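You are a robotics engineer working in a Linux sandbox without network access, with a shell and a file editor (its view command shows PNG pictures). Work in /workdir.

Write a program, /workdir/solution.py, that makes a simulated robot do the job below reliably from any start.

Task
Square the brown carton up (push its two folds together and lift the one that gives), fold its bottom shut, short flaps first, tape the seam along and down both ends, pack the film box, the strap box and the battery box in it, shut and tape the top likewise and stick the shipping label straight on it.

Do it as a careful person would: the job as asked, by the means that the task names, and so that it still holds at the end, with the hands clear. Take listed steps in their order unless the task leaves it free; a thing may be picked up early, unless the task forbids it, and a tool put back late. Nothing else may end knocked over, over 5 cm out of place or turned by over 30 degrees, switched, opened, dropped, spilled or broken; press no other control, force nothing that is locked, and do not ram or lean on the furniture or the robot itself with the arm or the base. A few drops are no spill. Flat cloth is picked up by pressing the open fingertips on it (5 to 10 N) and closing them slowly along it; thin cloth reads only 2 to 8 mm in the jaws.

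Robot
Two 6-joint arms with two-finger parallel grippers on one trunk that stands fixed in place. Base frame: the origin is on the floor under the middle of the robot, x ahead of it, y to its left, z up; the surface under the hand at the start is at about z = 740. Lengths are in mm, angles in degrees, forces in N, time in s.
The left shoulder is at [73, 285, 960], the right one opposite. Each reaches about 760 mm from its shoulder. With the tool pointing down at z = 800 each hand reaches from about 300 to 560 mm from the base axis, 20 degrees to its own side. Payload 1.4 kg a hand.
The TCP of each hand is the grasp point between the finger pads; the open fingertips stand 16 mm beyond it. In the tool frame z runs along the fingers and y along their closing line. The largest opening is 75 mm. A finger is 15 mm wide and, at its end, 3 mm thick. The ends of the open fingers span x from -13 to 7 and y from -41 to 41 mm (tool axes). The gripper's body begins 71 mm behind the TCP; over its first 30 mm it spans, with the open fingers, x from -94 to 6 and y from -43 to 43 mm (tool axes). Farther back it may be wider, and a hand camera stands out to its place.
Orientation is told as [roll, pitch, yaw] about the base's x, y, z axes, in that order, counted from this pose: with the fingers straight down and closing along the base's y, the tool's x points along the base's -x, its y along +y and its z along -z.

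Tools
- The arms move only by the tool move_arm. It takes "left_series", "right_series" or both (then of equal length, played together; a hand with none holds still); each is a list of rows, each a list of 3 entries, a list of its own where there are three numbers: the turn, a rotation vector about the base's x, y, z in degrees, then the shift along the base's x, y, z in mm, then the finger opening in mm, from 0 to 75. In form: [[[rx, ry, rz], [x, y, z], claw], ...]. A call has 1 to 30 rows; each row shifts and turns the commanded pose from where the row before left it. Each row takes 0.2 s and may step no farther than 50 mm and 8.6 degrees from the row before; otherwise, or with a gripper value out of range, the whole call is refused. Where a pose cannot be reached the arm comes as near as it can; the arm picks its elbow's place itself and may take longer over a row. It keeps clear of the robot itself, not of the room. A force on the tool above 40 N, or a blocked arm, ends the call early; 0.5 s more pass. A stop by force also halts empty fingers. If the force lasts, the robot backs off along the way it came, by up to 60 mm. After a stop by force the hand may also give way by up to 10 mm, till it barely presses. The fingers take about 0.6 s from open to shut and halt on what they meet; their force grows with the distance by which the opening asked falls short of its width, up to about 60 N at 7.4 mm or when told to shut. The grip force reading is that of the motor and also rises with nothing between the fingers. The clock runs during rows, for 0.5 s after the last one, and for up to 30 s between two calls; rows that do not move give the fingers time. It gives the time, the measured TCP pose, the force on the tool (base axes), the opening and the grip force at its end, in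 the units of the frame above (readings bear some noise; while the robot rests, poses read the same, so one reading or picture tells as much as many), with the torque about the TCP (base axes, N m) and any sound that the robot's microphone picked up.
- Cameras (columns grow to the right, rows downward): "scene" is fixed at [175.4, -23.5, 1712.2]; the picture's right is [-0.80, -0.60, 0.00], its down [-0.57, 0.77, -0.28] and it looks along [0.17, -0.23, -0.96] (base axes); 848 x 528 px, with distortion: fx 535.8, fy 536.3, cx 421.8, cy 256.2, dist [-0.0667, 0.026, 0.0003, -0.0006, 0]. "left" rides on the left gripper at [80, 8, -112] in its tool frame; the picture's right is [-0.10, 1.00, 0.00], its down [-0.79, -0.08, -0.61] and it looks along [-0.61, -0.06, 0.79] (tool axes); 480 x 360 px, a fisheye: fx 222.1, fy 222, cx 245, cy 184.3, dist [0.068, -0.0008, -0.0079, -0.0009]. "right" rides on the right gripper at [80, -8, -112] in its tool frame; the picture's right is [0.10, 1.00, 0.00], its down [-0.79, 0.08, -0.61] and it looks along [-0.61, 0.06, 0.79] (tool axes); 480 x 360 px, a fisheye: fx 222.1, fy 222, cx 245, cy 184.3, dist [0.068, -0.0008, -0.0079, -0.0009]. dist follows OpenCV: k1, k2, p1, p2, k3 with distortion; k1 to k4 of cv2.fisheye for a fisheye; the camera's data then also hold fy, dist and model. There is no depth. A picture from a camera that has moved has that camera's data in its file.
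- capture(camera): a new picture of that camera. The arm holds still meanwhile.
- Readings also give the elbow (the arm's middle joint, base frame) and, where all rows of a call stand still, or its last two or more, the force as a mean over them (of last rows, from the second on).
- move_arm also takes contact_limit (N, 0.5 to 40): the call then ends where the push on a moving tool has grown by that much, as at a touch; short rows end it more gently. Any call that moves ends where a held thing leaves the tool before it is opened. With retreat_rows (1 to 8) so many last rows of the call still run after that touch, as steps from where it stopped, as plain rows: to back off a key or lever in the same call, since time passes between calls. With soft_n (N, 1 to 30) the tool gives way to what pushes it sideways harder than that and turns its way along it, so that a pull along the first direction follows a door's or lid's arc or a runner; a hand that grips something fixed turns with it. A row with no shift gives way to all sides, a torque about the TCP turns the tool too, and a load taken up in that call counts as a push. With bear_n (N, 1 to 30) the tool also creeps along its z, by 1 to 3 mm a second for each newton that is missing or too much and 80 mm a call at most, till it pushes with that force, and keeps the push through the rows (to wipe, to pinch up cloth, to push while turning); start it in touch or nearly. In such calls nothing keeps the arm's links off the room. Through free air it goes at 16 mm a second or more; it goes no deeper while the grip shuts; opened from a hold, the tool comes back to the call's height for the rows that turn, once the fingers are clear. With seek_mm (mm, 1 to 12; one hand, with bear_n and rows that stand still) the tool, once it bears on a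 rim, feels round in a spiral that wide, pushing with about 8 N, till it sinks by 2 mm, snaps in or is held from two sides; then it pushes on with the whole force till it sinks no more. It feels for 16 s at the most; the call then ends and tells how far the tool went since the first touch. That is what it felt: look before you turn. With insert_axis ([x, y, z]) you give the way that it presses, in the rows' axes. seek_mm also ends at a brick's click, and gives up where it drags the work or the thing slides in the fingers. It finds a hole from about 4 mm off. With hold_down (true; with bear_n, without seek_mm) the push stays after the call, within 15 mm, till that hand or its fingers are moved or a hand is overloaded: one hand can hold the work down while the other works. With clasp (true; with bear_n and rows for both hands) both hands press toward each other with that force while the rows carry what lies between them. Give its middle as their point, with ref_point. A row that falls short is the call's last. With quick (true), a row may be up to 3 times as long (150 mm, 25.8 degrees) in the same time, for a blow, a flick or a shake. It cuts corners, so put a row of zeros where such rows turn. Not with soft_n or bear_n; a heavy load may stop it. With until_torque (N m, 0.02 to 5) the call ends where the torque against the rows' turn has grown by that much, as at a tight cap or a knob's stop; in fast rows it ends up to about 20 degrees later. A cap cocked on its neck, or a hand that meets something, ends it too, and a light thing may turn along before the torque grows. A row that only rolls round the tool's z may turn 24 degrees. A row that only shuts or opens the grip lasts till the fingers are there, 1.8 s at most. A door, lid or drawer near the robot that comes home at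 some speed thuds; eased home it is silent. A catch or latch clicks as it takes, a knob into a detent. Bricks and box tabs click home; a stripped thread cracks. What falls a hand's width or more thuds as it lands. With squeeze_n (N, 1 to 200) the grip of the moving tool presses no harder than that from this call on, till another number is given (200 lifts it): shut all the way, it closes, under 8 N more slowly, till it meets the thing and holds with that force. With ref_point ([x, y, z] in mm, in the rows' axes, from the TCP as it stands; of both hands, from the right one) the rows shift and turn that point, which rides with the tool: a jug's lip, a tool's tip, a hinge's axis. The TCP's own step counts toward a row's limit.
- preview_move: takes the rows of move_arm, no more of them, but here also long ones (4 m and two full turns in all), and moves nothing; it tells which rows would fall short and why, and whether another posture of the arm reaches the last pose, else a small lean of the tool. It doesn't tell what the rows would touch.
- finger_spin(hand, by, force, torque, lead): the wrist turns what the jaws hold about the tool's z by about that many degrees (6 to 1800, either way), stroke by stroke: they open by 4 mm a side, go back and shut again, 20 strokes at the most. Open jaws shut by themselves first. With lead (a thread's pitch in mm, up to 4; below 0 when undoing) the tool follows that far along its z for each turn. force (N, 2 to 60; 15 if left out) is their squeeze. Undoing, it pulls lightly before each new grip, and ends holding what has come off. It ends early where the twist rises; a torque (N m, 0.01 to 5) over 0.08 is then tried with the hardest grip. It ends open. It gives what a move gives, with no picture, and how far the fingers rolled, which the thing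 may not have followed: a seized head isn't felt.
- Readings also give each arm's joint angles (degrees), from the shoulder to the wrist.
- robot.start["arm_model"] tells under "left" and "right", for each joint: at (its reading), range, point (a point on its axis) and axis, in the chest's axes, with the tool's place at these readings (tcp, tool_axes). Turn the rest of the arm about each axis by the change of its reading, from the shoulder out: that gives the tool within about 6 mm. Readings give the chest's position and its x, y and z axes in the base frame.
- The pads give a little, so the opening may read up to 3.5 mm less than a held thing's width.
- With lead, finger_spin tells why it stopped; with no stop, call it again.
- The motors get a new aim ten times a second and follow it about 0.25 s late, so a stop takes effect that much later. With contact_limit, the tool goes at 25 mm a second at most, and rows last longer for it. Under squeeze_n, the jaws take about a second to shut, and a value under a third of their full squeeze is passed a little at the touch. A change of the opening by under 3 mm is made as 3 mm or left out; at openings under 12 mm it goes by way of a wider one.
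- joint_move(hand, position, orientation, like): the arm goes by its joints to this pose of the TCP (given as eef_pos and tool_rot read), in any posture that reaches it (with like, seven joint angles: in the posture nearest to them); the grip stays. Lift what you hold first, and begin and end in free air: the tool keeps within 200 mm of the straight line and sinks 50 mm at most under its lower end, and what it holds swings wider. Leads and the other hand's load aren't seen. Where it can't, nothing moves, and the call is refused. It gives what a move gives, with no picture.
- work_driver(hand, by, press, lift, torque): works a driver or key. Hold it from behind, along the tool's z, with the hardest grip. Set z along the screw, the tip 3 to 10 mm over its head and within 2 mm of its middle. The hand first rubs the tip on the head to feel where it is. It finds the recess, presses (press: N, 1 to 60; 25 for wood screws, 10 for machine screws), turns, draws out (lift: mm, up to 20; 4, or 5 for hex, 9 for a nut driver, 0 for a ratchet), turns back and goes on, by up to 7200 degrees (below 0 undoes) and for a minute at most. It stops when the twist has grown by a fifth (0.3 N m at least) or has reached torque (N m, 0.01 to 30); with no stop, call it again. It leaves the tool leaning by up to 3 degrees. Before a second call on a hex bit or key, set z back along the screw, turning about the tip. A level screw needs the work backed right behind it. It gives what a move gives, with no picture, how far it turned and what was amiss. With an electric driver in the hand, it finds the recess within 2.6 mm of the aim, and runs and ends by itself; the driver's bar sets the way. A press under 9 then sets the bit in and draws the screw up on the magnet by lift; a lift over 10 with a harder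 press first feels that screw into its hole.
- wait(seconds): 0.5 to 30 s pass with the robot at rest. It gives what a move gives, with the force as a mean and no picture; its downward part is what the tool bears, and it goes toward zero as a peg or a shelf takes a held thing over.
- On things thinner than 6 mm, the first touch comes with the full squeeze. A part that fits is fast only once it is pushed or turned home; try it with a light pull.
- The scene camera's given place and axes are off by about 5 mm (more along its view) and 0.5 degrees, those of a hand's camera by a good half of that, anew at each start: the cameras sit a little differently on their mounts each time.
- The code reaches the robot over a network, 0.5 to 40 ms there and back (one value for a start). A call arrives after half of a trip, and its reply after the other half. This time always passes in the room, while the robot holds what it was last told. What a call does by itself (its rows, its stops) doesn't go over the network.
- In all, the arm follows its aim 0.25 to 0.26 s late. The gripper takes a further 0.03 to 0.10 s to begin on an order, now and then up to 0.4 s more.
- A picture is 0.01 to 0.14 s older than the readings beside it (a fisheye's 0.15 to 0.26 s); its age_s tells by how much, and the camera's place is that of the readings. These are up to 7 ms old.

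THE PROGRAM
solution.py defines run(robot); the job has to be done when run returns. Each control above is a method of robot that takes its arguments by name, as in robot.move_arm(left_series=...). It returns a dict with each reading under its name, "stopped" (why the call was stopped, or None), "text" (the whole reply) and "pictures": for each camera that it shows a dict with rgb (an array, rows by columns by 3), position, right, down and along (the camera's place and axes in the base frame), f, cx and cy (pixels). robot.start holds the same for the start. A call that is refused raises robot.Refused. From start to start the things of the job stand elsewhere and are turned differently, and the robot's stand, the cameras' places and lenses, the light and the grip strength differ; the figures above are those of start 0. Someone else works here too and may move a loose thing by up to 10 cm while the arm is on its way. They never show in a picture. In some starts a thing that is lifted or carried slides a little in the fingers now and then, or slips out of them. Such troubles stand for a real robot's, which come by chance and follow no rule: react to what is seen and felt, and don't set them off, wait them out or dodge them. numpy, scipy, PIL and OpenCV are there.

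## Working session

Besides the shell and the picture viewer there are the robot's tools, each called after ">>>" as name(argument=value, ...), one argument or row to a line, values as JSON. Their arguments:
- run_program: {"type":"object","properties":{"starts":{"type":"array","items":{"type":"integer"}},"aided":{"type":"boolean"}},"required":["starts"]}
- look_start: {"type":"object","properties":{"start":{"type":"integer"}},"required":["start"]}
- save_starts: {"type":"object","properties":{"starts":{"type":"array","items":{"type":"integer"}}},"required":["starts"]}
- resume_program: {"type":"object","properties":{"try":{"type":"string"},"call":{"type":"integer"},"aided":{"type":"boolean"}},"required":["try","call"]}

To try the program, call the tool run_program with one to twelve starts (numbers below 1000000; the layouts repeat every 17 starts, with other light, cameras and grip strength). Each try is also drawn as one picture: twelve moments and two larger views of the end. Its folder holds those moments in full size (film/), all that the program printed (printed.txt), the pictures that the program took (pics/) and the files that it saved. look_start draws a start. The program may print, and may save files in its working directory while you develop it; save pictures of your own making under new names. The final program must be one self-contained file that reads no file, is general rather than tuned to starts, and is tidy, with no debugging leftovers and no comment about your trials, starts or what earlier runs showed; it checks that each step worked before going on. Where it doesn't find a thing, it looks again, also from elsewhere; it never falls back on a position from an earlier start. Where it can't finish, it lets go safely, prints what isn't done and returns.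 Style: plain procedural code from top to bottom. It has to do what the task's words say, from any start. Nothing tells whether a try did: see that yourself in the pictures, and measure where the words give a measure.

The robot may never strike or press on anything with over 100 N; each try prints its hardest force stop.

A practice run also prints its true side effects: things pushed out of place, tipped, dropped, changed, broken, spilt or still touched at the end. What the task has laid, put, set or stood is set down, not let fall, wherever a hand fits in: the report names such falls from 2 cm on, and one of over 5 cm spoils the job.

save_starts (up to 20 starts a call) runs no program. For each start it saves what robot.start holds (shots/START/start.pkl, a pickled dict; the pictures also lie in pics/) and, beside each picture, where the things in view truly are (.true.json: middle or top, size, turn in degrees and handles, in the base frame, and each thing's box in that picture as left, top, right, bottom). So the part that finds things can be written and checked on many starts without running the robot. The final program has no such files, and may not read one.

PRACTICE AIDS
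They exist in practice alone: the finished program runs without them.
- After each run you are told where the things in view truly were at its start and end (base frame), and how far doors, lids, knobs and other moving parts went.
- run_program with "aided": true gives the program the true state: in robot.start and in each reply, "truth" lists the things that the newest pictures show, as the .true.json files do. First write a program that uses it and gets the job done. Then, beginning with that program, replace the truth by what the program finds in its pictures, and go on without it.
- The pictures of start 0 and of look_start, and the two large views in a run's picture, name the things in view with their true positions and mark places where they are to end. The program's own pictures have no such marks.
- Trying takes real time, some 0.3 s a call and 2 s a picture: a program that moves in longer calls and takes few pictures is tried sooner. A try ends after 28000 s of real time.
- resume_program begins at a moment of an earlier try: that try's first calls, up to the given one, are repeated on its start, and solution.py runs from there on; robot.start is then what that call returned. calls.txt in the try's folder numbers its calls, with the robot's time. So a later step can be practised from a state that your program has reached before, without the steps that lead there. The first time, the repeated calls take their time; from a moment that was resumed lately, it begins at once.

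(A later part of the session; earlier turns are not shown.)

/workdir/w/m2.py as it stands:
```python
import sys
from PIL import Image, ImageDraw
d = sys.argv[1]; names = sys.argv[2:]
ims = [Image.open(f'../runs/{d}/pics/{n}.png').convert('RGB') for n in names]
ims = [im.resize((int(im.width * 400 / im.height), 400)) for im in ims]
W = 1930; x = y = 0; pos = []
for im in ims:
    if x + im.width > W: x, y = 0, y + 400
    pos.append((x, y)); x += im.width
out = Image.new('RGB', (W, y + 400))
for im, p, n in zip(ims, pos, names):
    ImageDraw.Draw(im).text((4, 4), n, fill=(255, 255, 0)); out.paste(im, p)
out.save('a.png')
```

View /workdir/w/a.png

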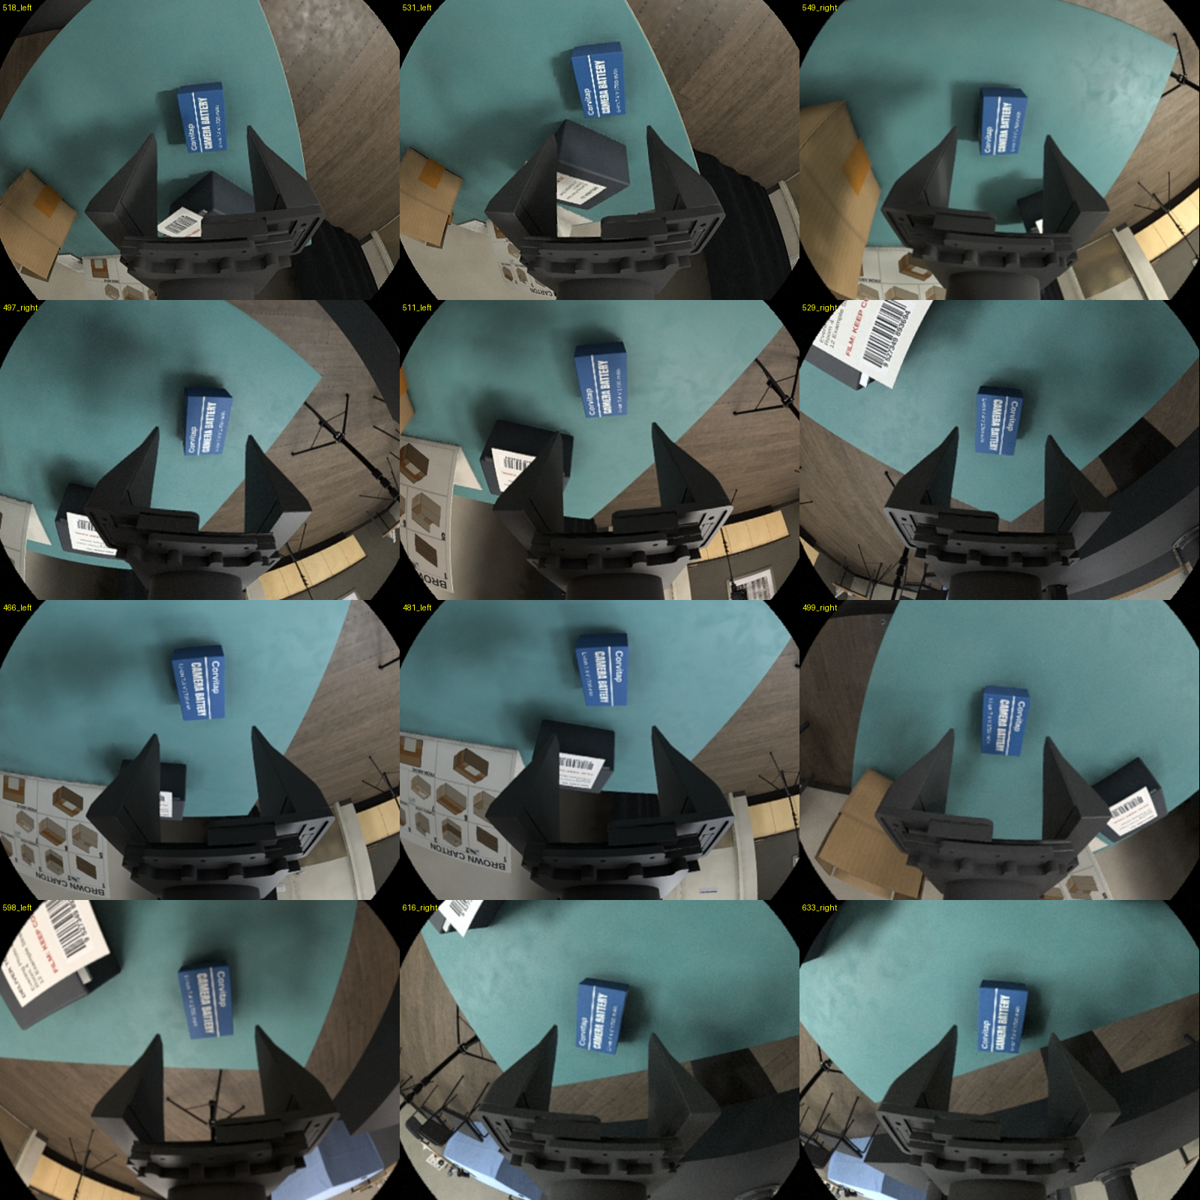

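```bash
cd /workdir/w; ls ../runs/134_start508/pics | grep png | sort -n | tail -42 | tr '\n' ' '; sed -n 709,785p job.py; sed -n 1322,1400p job.py; cat ../runs/126_start3*/printed.txt | sort | uniq -c
```

```text
594_scene.png 597_right.png 610_scene.png 613_right.png 618_right.png 626_scene.png 629_right.png 631_scene.png 635_right.png 640_right.png 643_right.png 647_scene.png 651_right.png 661_scene.png 664_right.png 683_scene.png 687_scene.png 693_scene.png 694_scene.png 698_scene.png 705_scene.png 706_scene.png 710_right.png 715_right.png 718_right.png 722_scene.png 725_right.png 744_scene.png 747_right.png 752_right.png 764_scene.png 767_right.png 769_scene.png 773_left.png 776_scene.png 787_scene.png 788_scene.png 792_scene.png 796_right.png 808_scene.png 812_right.png 828_right.png def over_handle(place, up=0, claw=None):
    """The right hand on the gun's handle the other way round than for taping, which reaches farther."""
    return eased('right', at(frame_of(place, HANDLE + up)(-50, -17, 0), rpy(0, -5, place[2]), claw=claw), place[2])


def slide_gun(goal):
    travel(right=over_handle(S.things['tape gun'], 110, 75))
    check(still_there('right', 'tape gun'), 'the tape gun has moved')
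    place = S.things['tape gun']
    move(speed=15, rest=1, right=over_handle(place))
    grip(4, right=0)
    move(speed=10, turn=3, rest=2, right=[over_handle(place, 10), over_handle(goal, 10), over_handle(goal)])
    grip(3, right=60)
    move(speed=20, right=over_handle(goal, 120))


def shift_gun(goal):
    """Brings the gun to lie face up at the goal, wherever and however it lies now."""
    for _ in range(6):
        find('tape gun')
        place, lie = S.things['tape gun'], S.lies['tape gun']
        off = abs(place - goal) if lie == 'face up' else np.full(3, np.inf)
        S.gun_astray = (off > (20, 20, 10)).any()
        if not S.gun_astray:
            return
        if (off < (160, 160, 55)).all() and margin('right', over_handle(place)) > -1:
            slide_gun(goal)
        elif lie in ('face up', 'face down'):
            fetch_gun_back(goal)
        else:
            tip_gun_over()
    raise Trouble('the tape gun does not lie as it should')


def hub_breadth():
    """How many pixels broad the right camera sees the red hub of the gun in its hand."""
    tones = glance('right')['tones'][:100]
    return (tones[..., 0] + tones[..., 1] / 2 > 0.68).sum(1).max()


def carry_gun(*ways, speed=30):
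    move(speed=speed, swing=True, right=list(ways))
    breadth = hub_breadth()
    if abs(breadth - S.hub) > 3: print('   hub', S.hub, breadth)  # DEV
    check(abs(breadth - S.hub) < 0.055 * S.hub, 'the tape gun has slid in the fingers')


def take_gun():
    before = S.things['tape gun']
    travel(right=over_gun(swivelled(before), 75))
    if not still_there('right', 'tape gun'):
        S.gun_home, S.gun_astray = S.gun_home + S.things['tape gun'] - before, True
        raise Trouble('the tape gun has been moved')
    place, S.gun_astray = swivelled(S.things['tape gun']), True
    if gun_reach(place) < -2:
        slide_gun(handy(place))
        raise Trouble('the tape gun lay too far off')
    S.things['tape gun'] = place
    move(speed=15, rest=1, right=[at_handle(place, 50), at_handle(place)])
    grip(4, right=0)
    grip(3, right=0)
    show('right')  # DEV
    check(holds('right', 18, 27), 'the tape gun is not in the fingers')
    S.hub, S.load['right'] = hub_breadth(), (5, gun_point(18, -3))


def put_gun_down():
    place = S.things['tape gun']
    check(holds('right', 18, 27), 'the tape gun has slipped out')
    move(swing=True, right=over_gun(place))
    move(speed=15, rest=1, right=[at_handle(place, 60), at_handle(place, 12)])
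    S.load['right'] = None
    move(speed=8, rest=1, right=at_handle(place))
    grip(3, right=60)
    move(speed=20, right=[at_handle(place, 60), over_gun(place)])


def straighten_gun():
    shift_gun(S.gun_home)


# ------------------------------------------------------------------ the job
def shutting(end):
    return [('fold the short %s flaps' % end, fold_short_flaps),
            ('fold the far %s flap' % end, fold_long_flap, 'far', 1),
            ('fold the near %s flap' % end, fold_long_flap, 'near', -1),
            ('tape one end of the %s' % end, tape_end),
            ('turn the carton crosswise', turn_quarter, 0, HALF_WIDTH, 88),
            ('turn its other end to the tape gun', turn_quarter, 90, HALF_LENGTH, 54),
            ('tape the other end of the %s' % end, tape_end)]


STEPS = [('calibrate the cameras', survey),
         ('find the things', find_things),
         ('square the carton up', square_up),
         ('stand it bottom up', stand_up),
         *shutting('bottom'),
         ('turn the carton over', turn_over),
         ('pack the first long box', pack, 'film box', 'strap box'),
         ('pack the second long box', pack, 'film box', 'strap box'),
         ('pack the battery box', pack, 'battery box'),
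         ('slide the carton to where it can be shut', back_to_work_place),
         *shutting('top'),
         ('put the tape gun straight', straighten_gun),
         ('take the label', fetch_label),
         ('lay it on the carton', lay_label),
         ('press it down straight', press_label)]


def let_go():
    """Opens the hands that are down at the work, draws them back and parks the arms."""
    for _ in range(3):
        with suppress(Trouble, S.robot.Refused):
            for h in HANDS:
                S.load[h] = None
                if S.aim[h][0][2] < S.height - 5 and not (h == 'left' and S.label_roll):
                    move(rest=2, options=dict(squeeze_n=200), **{h: shifted(h, 0, min(width(h) + 20, 75))})
                    move(speed=15, **{h: eased(h, shifted(h, 15 * UP - 45 * S.aim[h][1][:, 2]))})
            return park()


def run(robot):
    start_arms(robot)
    S.teal, S.things, S.lies, S.glanced, S.carton = {}, {}, {}, {}, vec(430, -160, 0)
    S.fetched, S.label_roll, S.gun_astray, S.caught = None, None, True, False
    for number, (what, step, *arguments) in enumerate(STEPS):
        if skip(number): continue  # DEV
        for attempt in range(6):
            try:
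                step(*arguments)
                break
            except (Trouble, robot.Refused) as trouble:
                print('Trying to %s: %s.' % (what, trouble))
                let_go()
                if D.once: return  # DEV
        else:
            print('Not done: %s.' % '; '.join(step[0] for step in STEPS[number:]))
            return
    park()
    if D.last < 26: return  # DEV
    print('The carton is packed, taped and labelled.')
     12 The carton is packed, taped and labelled.
      2 Trying to pack the battery box: an arm was stopped on its way.
      1 Trying to pack the first long box: the strap box is not in the fingers.
      1 Trying to pack the second long box: the film box is not in the fingers.
      2 Trying to slide the carton to where it can be shut: an arm was stopped on its way.
      1 Trying to square the carton up: it does not stay open.
      1 Trying to tape the other end of the bottom: the tape gun has slid in the fingers.
      1 Trying to tape the other end of the bottom: the tape gun has slipped out.
```

```bash
cd /workdir/w; python3 m2.py 134_start508 744_scene 747_right 752_right 764_scene 767_right 769_scene; sed -n '715,752p' ../runs/134_start508/calls.txt | tr '\n' ';'; grep -n "stopped on its way" -B22 -A12 core.py
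```

```text
715 1564.1 s move_arm;716 1569.7 s move_arm;717 1571.7 s move_arm;718 1572.8 s move_arm;719 1572.8 s capture;720 1575.3 s move_arm;721 1577.2 s move_arm;722 1580.6 s move_arm;723 1582.1 s move_arm;724 1583.1 s move_arm;725 1583.9 s joint_move;726 1584.6 s joint_move;727 1586.0 s move_arm;728 1587.3 s move_arm;729 1589.2 s move_arm;730 1592.7 s move_arm;731 1592.8 s capture;732 1597.8 s move_arm;733 1599.0 s move_arm;734 1599.0 s capture;735 1601.8 s move_arm;736 1606.0 s capture;737 1612.3 s move_arm;738 1614.0 s move_arm;739 1615.2 s move_arm;740 1615.2 s capture;741 1616.8 s move_arm;742 1622.1 s move_arm;743 1622.2 s capture;744 1628.4 s move_arm;745 1630.2 s move_arm;746 1631.9 s move_arm;747 1634.3 s move_arm;748 1635.6 s move_arm;749 1637.2 s move_arm;750 1639.7 s move_arm;751 1641.7 s move_arm;752 1642.6 s move_arm;306-            sent.update(step)
307-        S.aim.update(goal)
308-    for h in ways:
309-        rows[h] += rows[h][-1:] * rest
310-    play(rows, options)
311-
312-
313-def play(rows, options):
314-    """Sends rows of poses to the robot, as steps and in calls of the allowed length."""
315-    for first in range(0, max(map(len, rows.values())), 30):
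316-        series, sent = {}, dict(S.sent)
317-        for h in rows:
318-            series[h + '_series'] = []
319-            for p, R, claw in rows[h][first:first + 30]:
320-                series[h + '_series'].append([turn_of(R @ sent[h][1].T).tolist(), (p - sent[h][0]).tolist(), claw])
321-                sent[h] = (p, R)
322-        S.reply, S.sent = S.robot.move_arm(**series, **options), sent
323-        S.heard += [line for line in S.reply['text'].split('\n') if line.startswith('heard')]
324-        if S.reply['stopped'] or 'out of reach' in S.reply['text']:
325-            print('STOP', str(S.reply['stopped'] or [l for l in S.reply['text'].split('\n') if 'out of reach' in l]).replace('stopped in ', '').split('(the readings')[0].split('; the commanded')[0])  # DEV
326-            for h in HANDS:
327-                start_afresh(h)
328:            raise Trouble('an arm was stopped on its way')
329-
330-
331-def raised(h, way):
332-    return eased(h, (vec(*way[0][:2], max(way[0][2], S.height)), way[1], np.zeros(6), None))
333-
334-
335-def travel(speed=20, **ways):
336-    """Up, across above everything on the table, and down to the waypoint."""
337-    low = {h: raised(h, S.aim[h]) for h in ways if S.aim[h][0][2] < S.height - 5}
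338-    high = {h: (*raised(h, w)[:3], w[3]) for h, w in ways.items()}
339-    if low:
340-        move(speed=35, **low)
```

View /workdir/w/a.png

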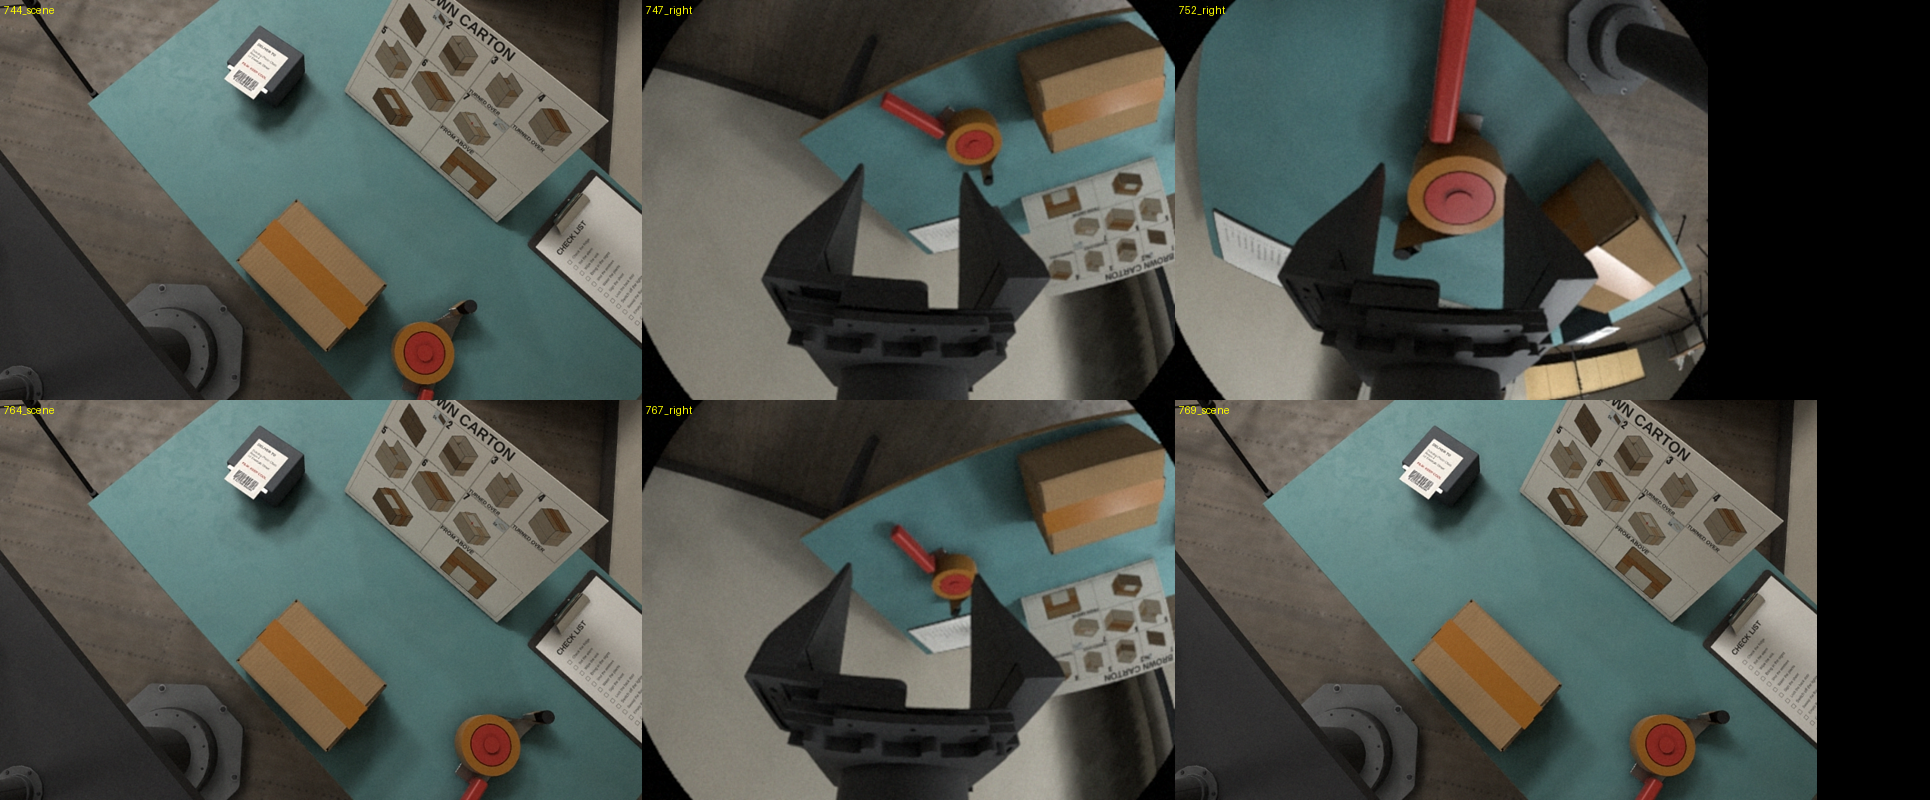

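```bash
cd /workdir; sed -n 1,420p solution.py
```

```text
"""Squares a carton up, shuts and tapes its bottom, packs three boxes, shuts and tapes its top, and labels it.

The arms are soft, so all moves are planned on a model of their joints: the command leads the wanted pose by what load
and friction will take from it, and a push is made by commanding the give that belongs to that force. Arms and cameras
are calibrated first, on the flat carton and the table's edges. Things are found by fitting coloured solids to pictures.
Each of the STEPS at the end looks first and raises Trouble if it has not worked; run() then lets go and does it again.

Lengths are in mm, angles in degrees and forces in N.
A place is (x, y, yaw). The carton's own y runs along its seam, the tape gun's own x from its handle to its roller.
A waypoint is (position, rotation matrix, wrench that the tool exerts, finger opening or None to keep it).
A shape is a list of layers (colour, convex solids), of which a later one hides an earlier one.
"""
from contextlib import suppress
from itertools import chain, product

import cv2
import numpy as np
from scipy.spatial.transform import Rotation


class State:
    """What the program knows about the robot and the job.

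    robot, reply, heard    the robot, its last reply, and the sounds that it has heard
    arm, errors, teal      the calibration: each arm's model, each camera's errors, and the table's colour in it
    aim, sent              each hand's last waypoint, and the pose that was commanded for it
    last, drag             each arm's last planned joint angles, and which way their friction acts
    claw, load             each hand's commanded opening, and the weight and centre of what it carries
    height, parking        the height at which hands cross the table, and where they wait
    edges, work            the table's near, far, right and left edge, and the place at which the carton is shut
    carton, shape, bare    the carton's place, the shape in which it was last seen, and the table that showed within it
    angle                  the angle between its side walls and the table, while it lies
    hinge, flaps           the height of its upper flaps' creases, and how far these flaps are folded in
    caught                 whether the short flaps may have caught on the long ones
    springy                the side (1 left, -1 right, 0 none) whose short flap springs back above level
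    things, lies, glanced  the places of the loose things, how each lies, and where a hand's camera last saw it
    gun_home, gun_astray   where the tape gun belongs, and whether it may lie elsewhere
    hub                    how broad the gun's hub looked when it was taken
    fetched, label_roll    the box that is being packed, and the roll of the left hand while it holds the label
    """


class Trouble(Exception):
    """Something is not as it should be."""


def check(condition, trouble):
    if not condition:
        raise Trouble(trouble)


S = State()
HANDS = ('left', 'right')
SIDE = {'left': 1, 'right': -1}
TABLE, TABLE_SIZE = 740.0, (695, 1195)
HALF_WIDTH, HALF_LENGTH = 79, 114  # of the squared carton
BOTTOM_UP, UPRIGHT = TABLE + 177, TABLE + 106  # heights of its upper creases; bottom up it stands on its open flaps
LID, FEEDER, HANDLE = UPRIGHT + 2, TABLE + 75, TABLE + 29  # heights of its shut top, the label, and the gun's handle


# ------------------------------------------------------------------ geometry
def vec(*a):
    return np.array(a, float)


def unit(v):
    return np.asarray(v, float) / np.linalg.norm(v)


def sin(a):
    return np.sin(np.radians(a))


def cos(a):
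    return np.cos(np.radians(a))


def atan(y, x):
    return np.degrees(np.arctan2(y, x))


def turned(v):
    return Rotation.from_rotvec(np.radians(v)).as_matrix()


def turn_of(R):
    return np.degrees(Rotation.from_matrix(R).as_rotvec())


def Rx(a):
    return np.array([[1, 0, 0], [0, cos(a), -sin(a)], [0, sin(a), cos(a)]])


def Ry(a):
    return np.array([[cos(a), 0, sin(a)], [0, 1, 0], [-sin(a), 0, cos(a)]])


def Rz(a):
    return np.array([[cos(a), -sin(a), 0], [sin(a), cos(a), 0], [0, 0, 1]])


UP = vec(0, 0, 1)
DOWN = np.diag([-1.0, 1, -1])


def rpy(roll, pitch, yaw=0):
    """The tool's axes for an orientation as the robot tells it."""
    return Rz(yaw) @ Ry(pitch) @ Rx(roll) @ DOWN


def frame(z, x=None, y=None):
    """The axes with this z, and with their x or y as near as can be to the given one."""
    z = unit(z)
    x = np.cross(y, z) if x is None else np.asarray(x, float)
    x = unit(x - z * (x @ z))
    return np.array([x, np.cross(z, x), z]).T


# ------------------------------------------------------------------ the arms
Q_LOW = vec(-148, -88, 2, -88, 2, -118)
Q_HIGH = vec(173, 118, 175, 88, 178, 118)
WRIST = vec(44, 0, 166.3)
UPPER, FORE, BEND = 264.0, np.hypot(245, 60), atan(60, 245)
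FLANGE = np.array([[0, 0, 1.0], [0, 1, 0], [-1, 0, 0]])
STIFFNESS = vec(80, 80, 80, 10, 10, 10)  # N m per radian
FRICTION = vec(0.36, 1.2, 1.05, 1.05, 1.05, 1.05)  # degrees by which each joint trails
FLEX = 0.35  # mm per N that the joints' readings do not show


def arm_model(h, errors=np.zeros(12)):
    """An arm's place, its tilt and its joints' zeros, given how these differ from the drawing."""
    return vec(60, 300 * SIDE[h], 960) + errors[:3], turned(errors[3:6]), errors[6:12]


DRAWING = {h: arm_model(h) for h in HANDS}


def links(h, q, arm=None):
    """Points on the six joints' axes, those axes, and the tool's pose."""
    base, tilt, zeros = arm or S.arm[h]
    s, q = -SIDE[h], q + zeros
    Z = tilt @ Rz(s * q[0])
    shoulder = base + Z @ vec(20, 0, 0)
    elbow = shoulder + Z @ Ry(q[1]) @ vec(0, 0, UPPER)
    knuckle = elbow + Z @ Ry(q[1] + q[2] - 90) @ vec(245, 0, 60)
    R4 = Z @ Ry(q[1] + q[2] - 90 + q[3])
    wrist = knuckle + 74 * R4[:, 0]
    R = R4 @ Rz(SIDE[h] * (q[4] - 90)) @ Rx(s * q[5]) @ FLANGE
    points = np.array([base, shoulder, elbow, knuckle, wrist, wrist])
    axes = np.array([s * Z[:, 2], Z[:, 1], Z[:, 1], Z[:, 1], SIDE[h] * R4[:, 2], s * R[:, 2]])
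    return points, axes, wrist + R @ WRIST, R


def fk(h, q, arm=None):
    return links(h, q, arm)[2:]


def ik(h, p, R):
    """Joint angles for a pose, and how many degrees they keep from their ends."""
    base, tilt, zeros = S.arm[h]
    s = -SIDE[h]
    W = (p - R @ WRIST - base) @ tilt
    a = atan(W[1], W[0])
    local = Rz(-a) @ tilt.T @ R
    d = local[:, 2]
    side = np.degrees(np.arcsin(np.clip(d[1], -1, 1)))
    dip = (atan(-d[2], d[0]) + 120) % 360 - 120
    u, v = np.hypot(W[0], W[1]) - 20 - 74 * cos(dip), W[2] + 74 * sin(dip)
    D = np.hypot(u, v)
    inner = np.degrees(np.arccos(np.clip((UPPER ** 2 + FORE ** 2 - D * D) / (2 * UPPER * FORE), -1, 1)))
    lift = np.degrees(np.arccos(np.clip((UPPER ** 2 + D * D - FORE ** 2) / (2 * UPPER * D), -1, 1)))
    q2, q3 = atan(u, v) - lift, 180 - inner + BEND
    M = (Ry(dip) @ Rz(side)).T @ local @ FLANGE.T
    q = vec(s * a, q2, q3, dip - (q2 + q3 - 90), 90 + SIDE[h] * side, s * atan(M[2, 1], M[1, 1])) - zeros
    return q, min((q - Q_LOW).min(), (Q_HIGH - q).min(), (UPPER + FORE - D) * 0.8)


def margin(h, way):
    return ik(h, way[0], way[1])[1]


def azimuth(h, p):
    return atan(p[1] - 300 * SIDE[h], p[0] - 60)


def eased(h, way, heading=None):
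    """The waypoint, with the fingers leaning outward, or toward the heading, as far as its reach asks."""
    axis = Rz(azimuth(h, way[0]) if heading is None else heading) @ vec(0, -1, 0)
    leaning = [(way[0], turned(axis * a) @ way[1], *way[2:]) for a in range(0, 60, 4)]
    return next((w for w in leaning if margin(h, w) > 4), max(leaning, key=lambda w: margin(h, w)))


def give(h, q, wrench):
    """How far the soft joints yield (degrees) while the tool exerts a wrench about its TCP."""
    points, axes, p, R = links(h, q)
    moments = np.cross((p - points) / 1000, wrench[:3]) + wrench[3:]
    return np.degrees((axes * moments).sum(1) / STIFFNESS)


def read_pose(h):
    """A hand's pose as the robot reads it."""
    return np.array(S.reply[h + '_eef_pos']), rpy(*S.reply[h + '_tool_rot'])


def pose(h):
    """A hand's pose by the calibrated model."""
    return fk(h, joints(h))


def joints(h):
    return np.array(S.reply[h + '_joint angles'])[[0, 1, 3, 4, 5, 6]]


def width(h):
    return S.reply[h + '_width']


def at(p, R, point=(0, 0, 0), push=(0, 0, 0), claw=None):
    """A waypoint: the tool's point (tool axes) is at p and pushes with that force."""
    arm, push = R @ vec(*point), vec(*push)
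    return vec(*p) - arm + FLEX * push, R, np.r_[push, np.cross(arm / 1000, push)], claw


def tip(p, R, push=(0, 0, 0), claw=None, side=0):
    """A waypoint for the fingertips, or with side for one of them."""
    return at(p, R, (0, side, 16), push, claw)


def start_arms(robot):
    S.robot, S.reply, S.arm = robot, robot.start, dict(DRAWING)
    S.sent, S.aim, S.drag, S.claw, S.load, S.last = {}, {}, {}, {}, {}, {}
    S.height, S.heard = 1010, []
    for h in HANDS:
        S.claw[h], S.load[h] = float(np.clip(width(h), 0, 75)), None
        take_reading(h)


def take_reading(h):
    S.sent[h], S.aim[h] = read_pose(h), (*pose(h), np.zeros(6), None)
    S.drag[h], S.last[h] = np.zeros(6), joints(h)


def command(h, q, wrench):
    """The pose to ask for, so that the arm comes to q against its load and its joints' friction."""
    if S.load[h] is not None:
        weight, centre = S.load[h]
        wrench = wrench + np.r_[weight * UP, np.cross(fk(h, q)[1] @ centre / 1000, weight * UP)]
    q = q + give(h, q, wrench)
    S.drag[h] = np.clip(S.drag[h] + (q - S.last[h]) * 5, -1, 1)
    S.last[h] = q
    q = q + S.drag[h] * FRICTION
    q[2] = max(q[2], BEND + 6)
    return fk(h, np.clip(q, Q_LOW + 0.5, Q_HIGH - 0.5), DRAWING[h])


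def start_afresh(h):
    """After a stop the commanded pose is not known exactly, so it is set anew to where the hand is."""
    take_reading(h)
    p, R = command(h, joints(h), np.zeros(6))
    angles = Rotation.from_matrix(R @ DOWN).as_euler('xyz', degrees=True)
    with suppress(S.robot.Refused):
        S.reply = S.robot.joint_move(hand=h, position=p.tolist(), orientation=angles.tolist(),
                                     like=S.reply[h + '_joint angles'])
        S.sent[h] = (p, R)


def softness(h, way, direction):
    """By how many mm the hand gives for each newton with which it pushes."""
    q = ik(h, *way[:2])[0]
    return np.linalg.norm(fk(h, q + give(h, q, np.r_[direction, 0, 0, 0]))[0] - fk(h, q)[0])


def rows_needed(a, b, speed, turn):
    far = max(np.linalg.norm(b[0] - a[0]) / speed, np.linalg.norm(turn_of(b[1] @ a[1].T)) / turn)
    return max(1, int(np.ceil(far - 1e-6)))


def between(a, b, t):
    return a[0] + (b[0] - a[0]) * t, turned(turn_of(b[1] @ a[1].T) * t) @ a[1]


def move(speed=30, turn=6, rest=0, swing=False, options={}, **ways):
    """Takes each hand through its waypoints, in straight lines or (swing) by its joints.
    Speed and turn are per row."""
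    ways = {h: [w] if isinstance(w, tuple) else list(w) for h, w in ways.items()}
    rows = {h: [] for h in ways}
    sent = dict(S.sent)
    for k in range(max(map(len, ways.values()))):
        goal = {h: w[min(k, len(w) - 1)] for h, w in ways.items()}
        ends = {h: (ik(h, *S.aim[h][:2])[0], ik(h, *goal[h][:2])[0]) for h in ways}
        n = max(rows_needed(S.aim[h], goal[h], speed, turn) for h in ways)
        if swing:
            n = max([n] + [int(abs(b - a).max() / turn) for a, b in ends.values()])
        for h in ways:
            S.claw[h] = S.claw[h] if goal[h][3] is None else float(goal[h][3])
        for t in np.arange(1, n + 1) / n:
            step = {}
            for h in ways:
                a, b = ends[h]
                q = a + (b - a) * t if swing else ik(h, *between(S.aim[h], goal[h], t))[0]
                step[h] = command(h, q, S.aim[h][2] + (goal[h][2] - S.aim[h][2]) * t)
            parts = max(rows_needed(sent[h], step[h], 48, 8.3) for h in ways)
            for h in ways:
                rows[h] += [(*between(sent[h], step[h], (i + 1) / parts), S.claw[h]) for i in range(parts)]
            sent.update(step)
        S.aim.update(goal)
    for h in ways:
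        rows[h] += rows[h][-1:] * rest
    play(rows, options)


def play(rows, options):
    """Sends rows of poses to the robot, as steps and in calls of the allowed length."""
    for first in range(0, max(map(len, rows.values())), 30):
        series, sent = {}, dict(S.sent)
        for h in rows:
            series[h + '_series'] = []
            for p, R, claw in rows[h][first:first + 30]:
                series[h + '_series'].append([turn_of(R @ sent[h][1].T).tolist(), (p - sent[h][0]).tolist(), claw])
                sent[h] = (p, R)
        S.reply, S.sent = S.robot.move_arm(**series, **options), sent
        S.heard += [line for line in S.reply['text'].split('\n') if line.startswith('heard')]
        if S.reply['stopped'] or 'out of reach' in S.reply['text']:
            for h in HANDS:
                start_afresh(h)
            raise Trouble('an arm was stopped on its way')


def raised(h, way):
    return eased(h, (vec(*way[0][:2], max(way[0][2], S.height)), way[1], np.zeros(6), None))


def travel(speed=20, **ways):
    """Up, across above everything on the table, and down to the waypoint."""
    low = {h: raised(h, S.aim[h]) for h in ways if S.aim[h][0][2] < S.height - 5}
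    high = {h: (*raised(h, w)[:3], w[3]) for h, w in ways.items()}
    if low:
        move(speed=35, **low)
    move(speed=45, turn=8, swing=True, **high)
    if any(w[0][2] < S.height for w in ways.values()):
        move(speed=speed, **ways)


def grip(rest=2, **claws):
    """Opens or shuts the fingers. If a stop halts them, they are told once more."""
    with suppress(Trouble):
        return move(rest=rest, **{h: (*S.aim[h][:3], claw) for h, claw in claws.items()})
    move(rest=rest, **{h: S.aim[h] for h in claws})


def shifted(h, d, claw=None):
    return S.aim[h][0] + d, S.aim[h][1], np.zeros(6), claw


def wait(seconds):
    S.reply = S.robot.wait(seconds=seconds)


def fingertips(h):
    p, R = pose(h)
    return p + 16 * R[:, 2]


def together(*steps):
    """Turns a row of steps for both hands into each hand's waypoints."""
    return {h: [step[h] for step in steps] for h in steps[0]}


# ------------------------------------------------------------------ cameras
def project(pic, P):
    """The pixels at which a picture shows these points."""
    x, y, z = np.moveaxis((P - pic['position']) @ pic['axes'], -1, 0)
    k = pic['dist']
    if pic['model'] == 'fisheye':
        r = np.hypot(x, y) + 1e-9
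        t = np.minimum(np.arctan2(r, z), 1.5)
        u, v = np.array([x, y]) * t * np.polyval([*k[3::-1], 1], t * t) / r
    else:
        x, y = np.array([x, y]) / np.maximum(z, 1)
        r2 = x * x + y * y
        s = 1 + r2 * (k[0] + r2 * (k[1] + r2 * k[4]))
        u = x * s + 2 * k[2] * x * y + k[3] * (r2 + 2 * x * x)
        v = y * s + 2 * k[3] * x * y + k[2] * (r2 + 2 * y * y)
    return np.stack([pic['f'] * u + pic['cx'], pic['fy'] * v + pic['cy']], -1)


def placed(pic, errors):
    """The picture with its camera's place, corrected by the errors of the camera and its arm."""
    camera = pic['camera']
    p, R = (0, np.eye(3)) if camera == 'scene' else fk(camera, pic['joints'], arm_model(camera, errors[6:]))
    return dict(pic, position=p + R @ (pic['place'] + errors[:3]), axes=R @ turned(errors[3:6]) @ pic['turn'])


def tones_of(rgb, camera):
    """Redness, blueness and lightness, counted from those of the teal table, the least red of all large surfaces.
    What is too bright for the camera counts as white."""
    r, g, b = np.log(cv2.GaussianBlur(rgb.astype(np.float32), (0, 0), 0.7) + 4).transpose(2, 0, 1)
    tones = np.dstack([r - g, b - g, g])
    lit = tones[g > 3.8]
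    if camera not in S.teal:
        S.teal[camera] = np.median(lit[lit[:, 0] <= np.percentile(lit[:, 0], 10)], axis=0)
    teal = lit[(abs(lit - S.teal[camera])[:, :2] < (0.18, 0.14)).all(1)]
    tones -= np.median(teal, axis=0) if len(teal) > 0.04 * g.size else S.teal[camera]
    tones[(np.maximum(r, b) > 5.51) & (g > 5.2), :2] = 0.35, -0.03
    return tones


def take(camera):
    pic = dict(S.robot.capture(camera=camera)['pictures'][camera], camera=camera)
    pic['place'], pic['turn'] = np.array(pic['position']), np.array([pic['right'], pic['down'], pic['along']]).T
    if camera != 'scene':
        p, R = read_pose(camera)
        pic.update(place=(pic['place'] - p) @ R, turn=R.T @ pic['turn'], joints=joints(camera))
    pic['tones'] = tones_of(pic['rgb'], camera)
    return placed(pic, S.errors[camera])


def sample(image, uv):
    return cv2.remap(image, uv.astype(np.float32), None, cv2.INTER_LINEAR, borderValue=(9, 9, 9))
```

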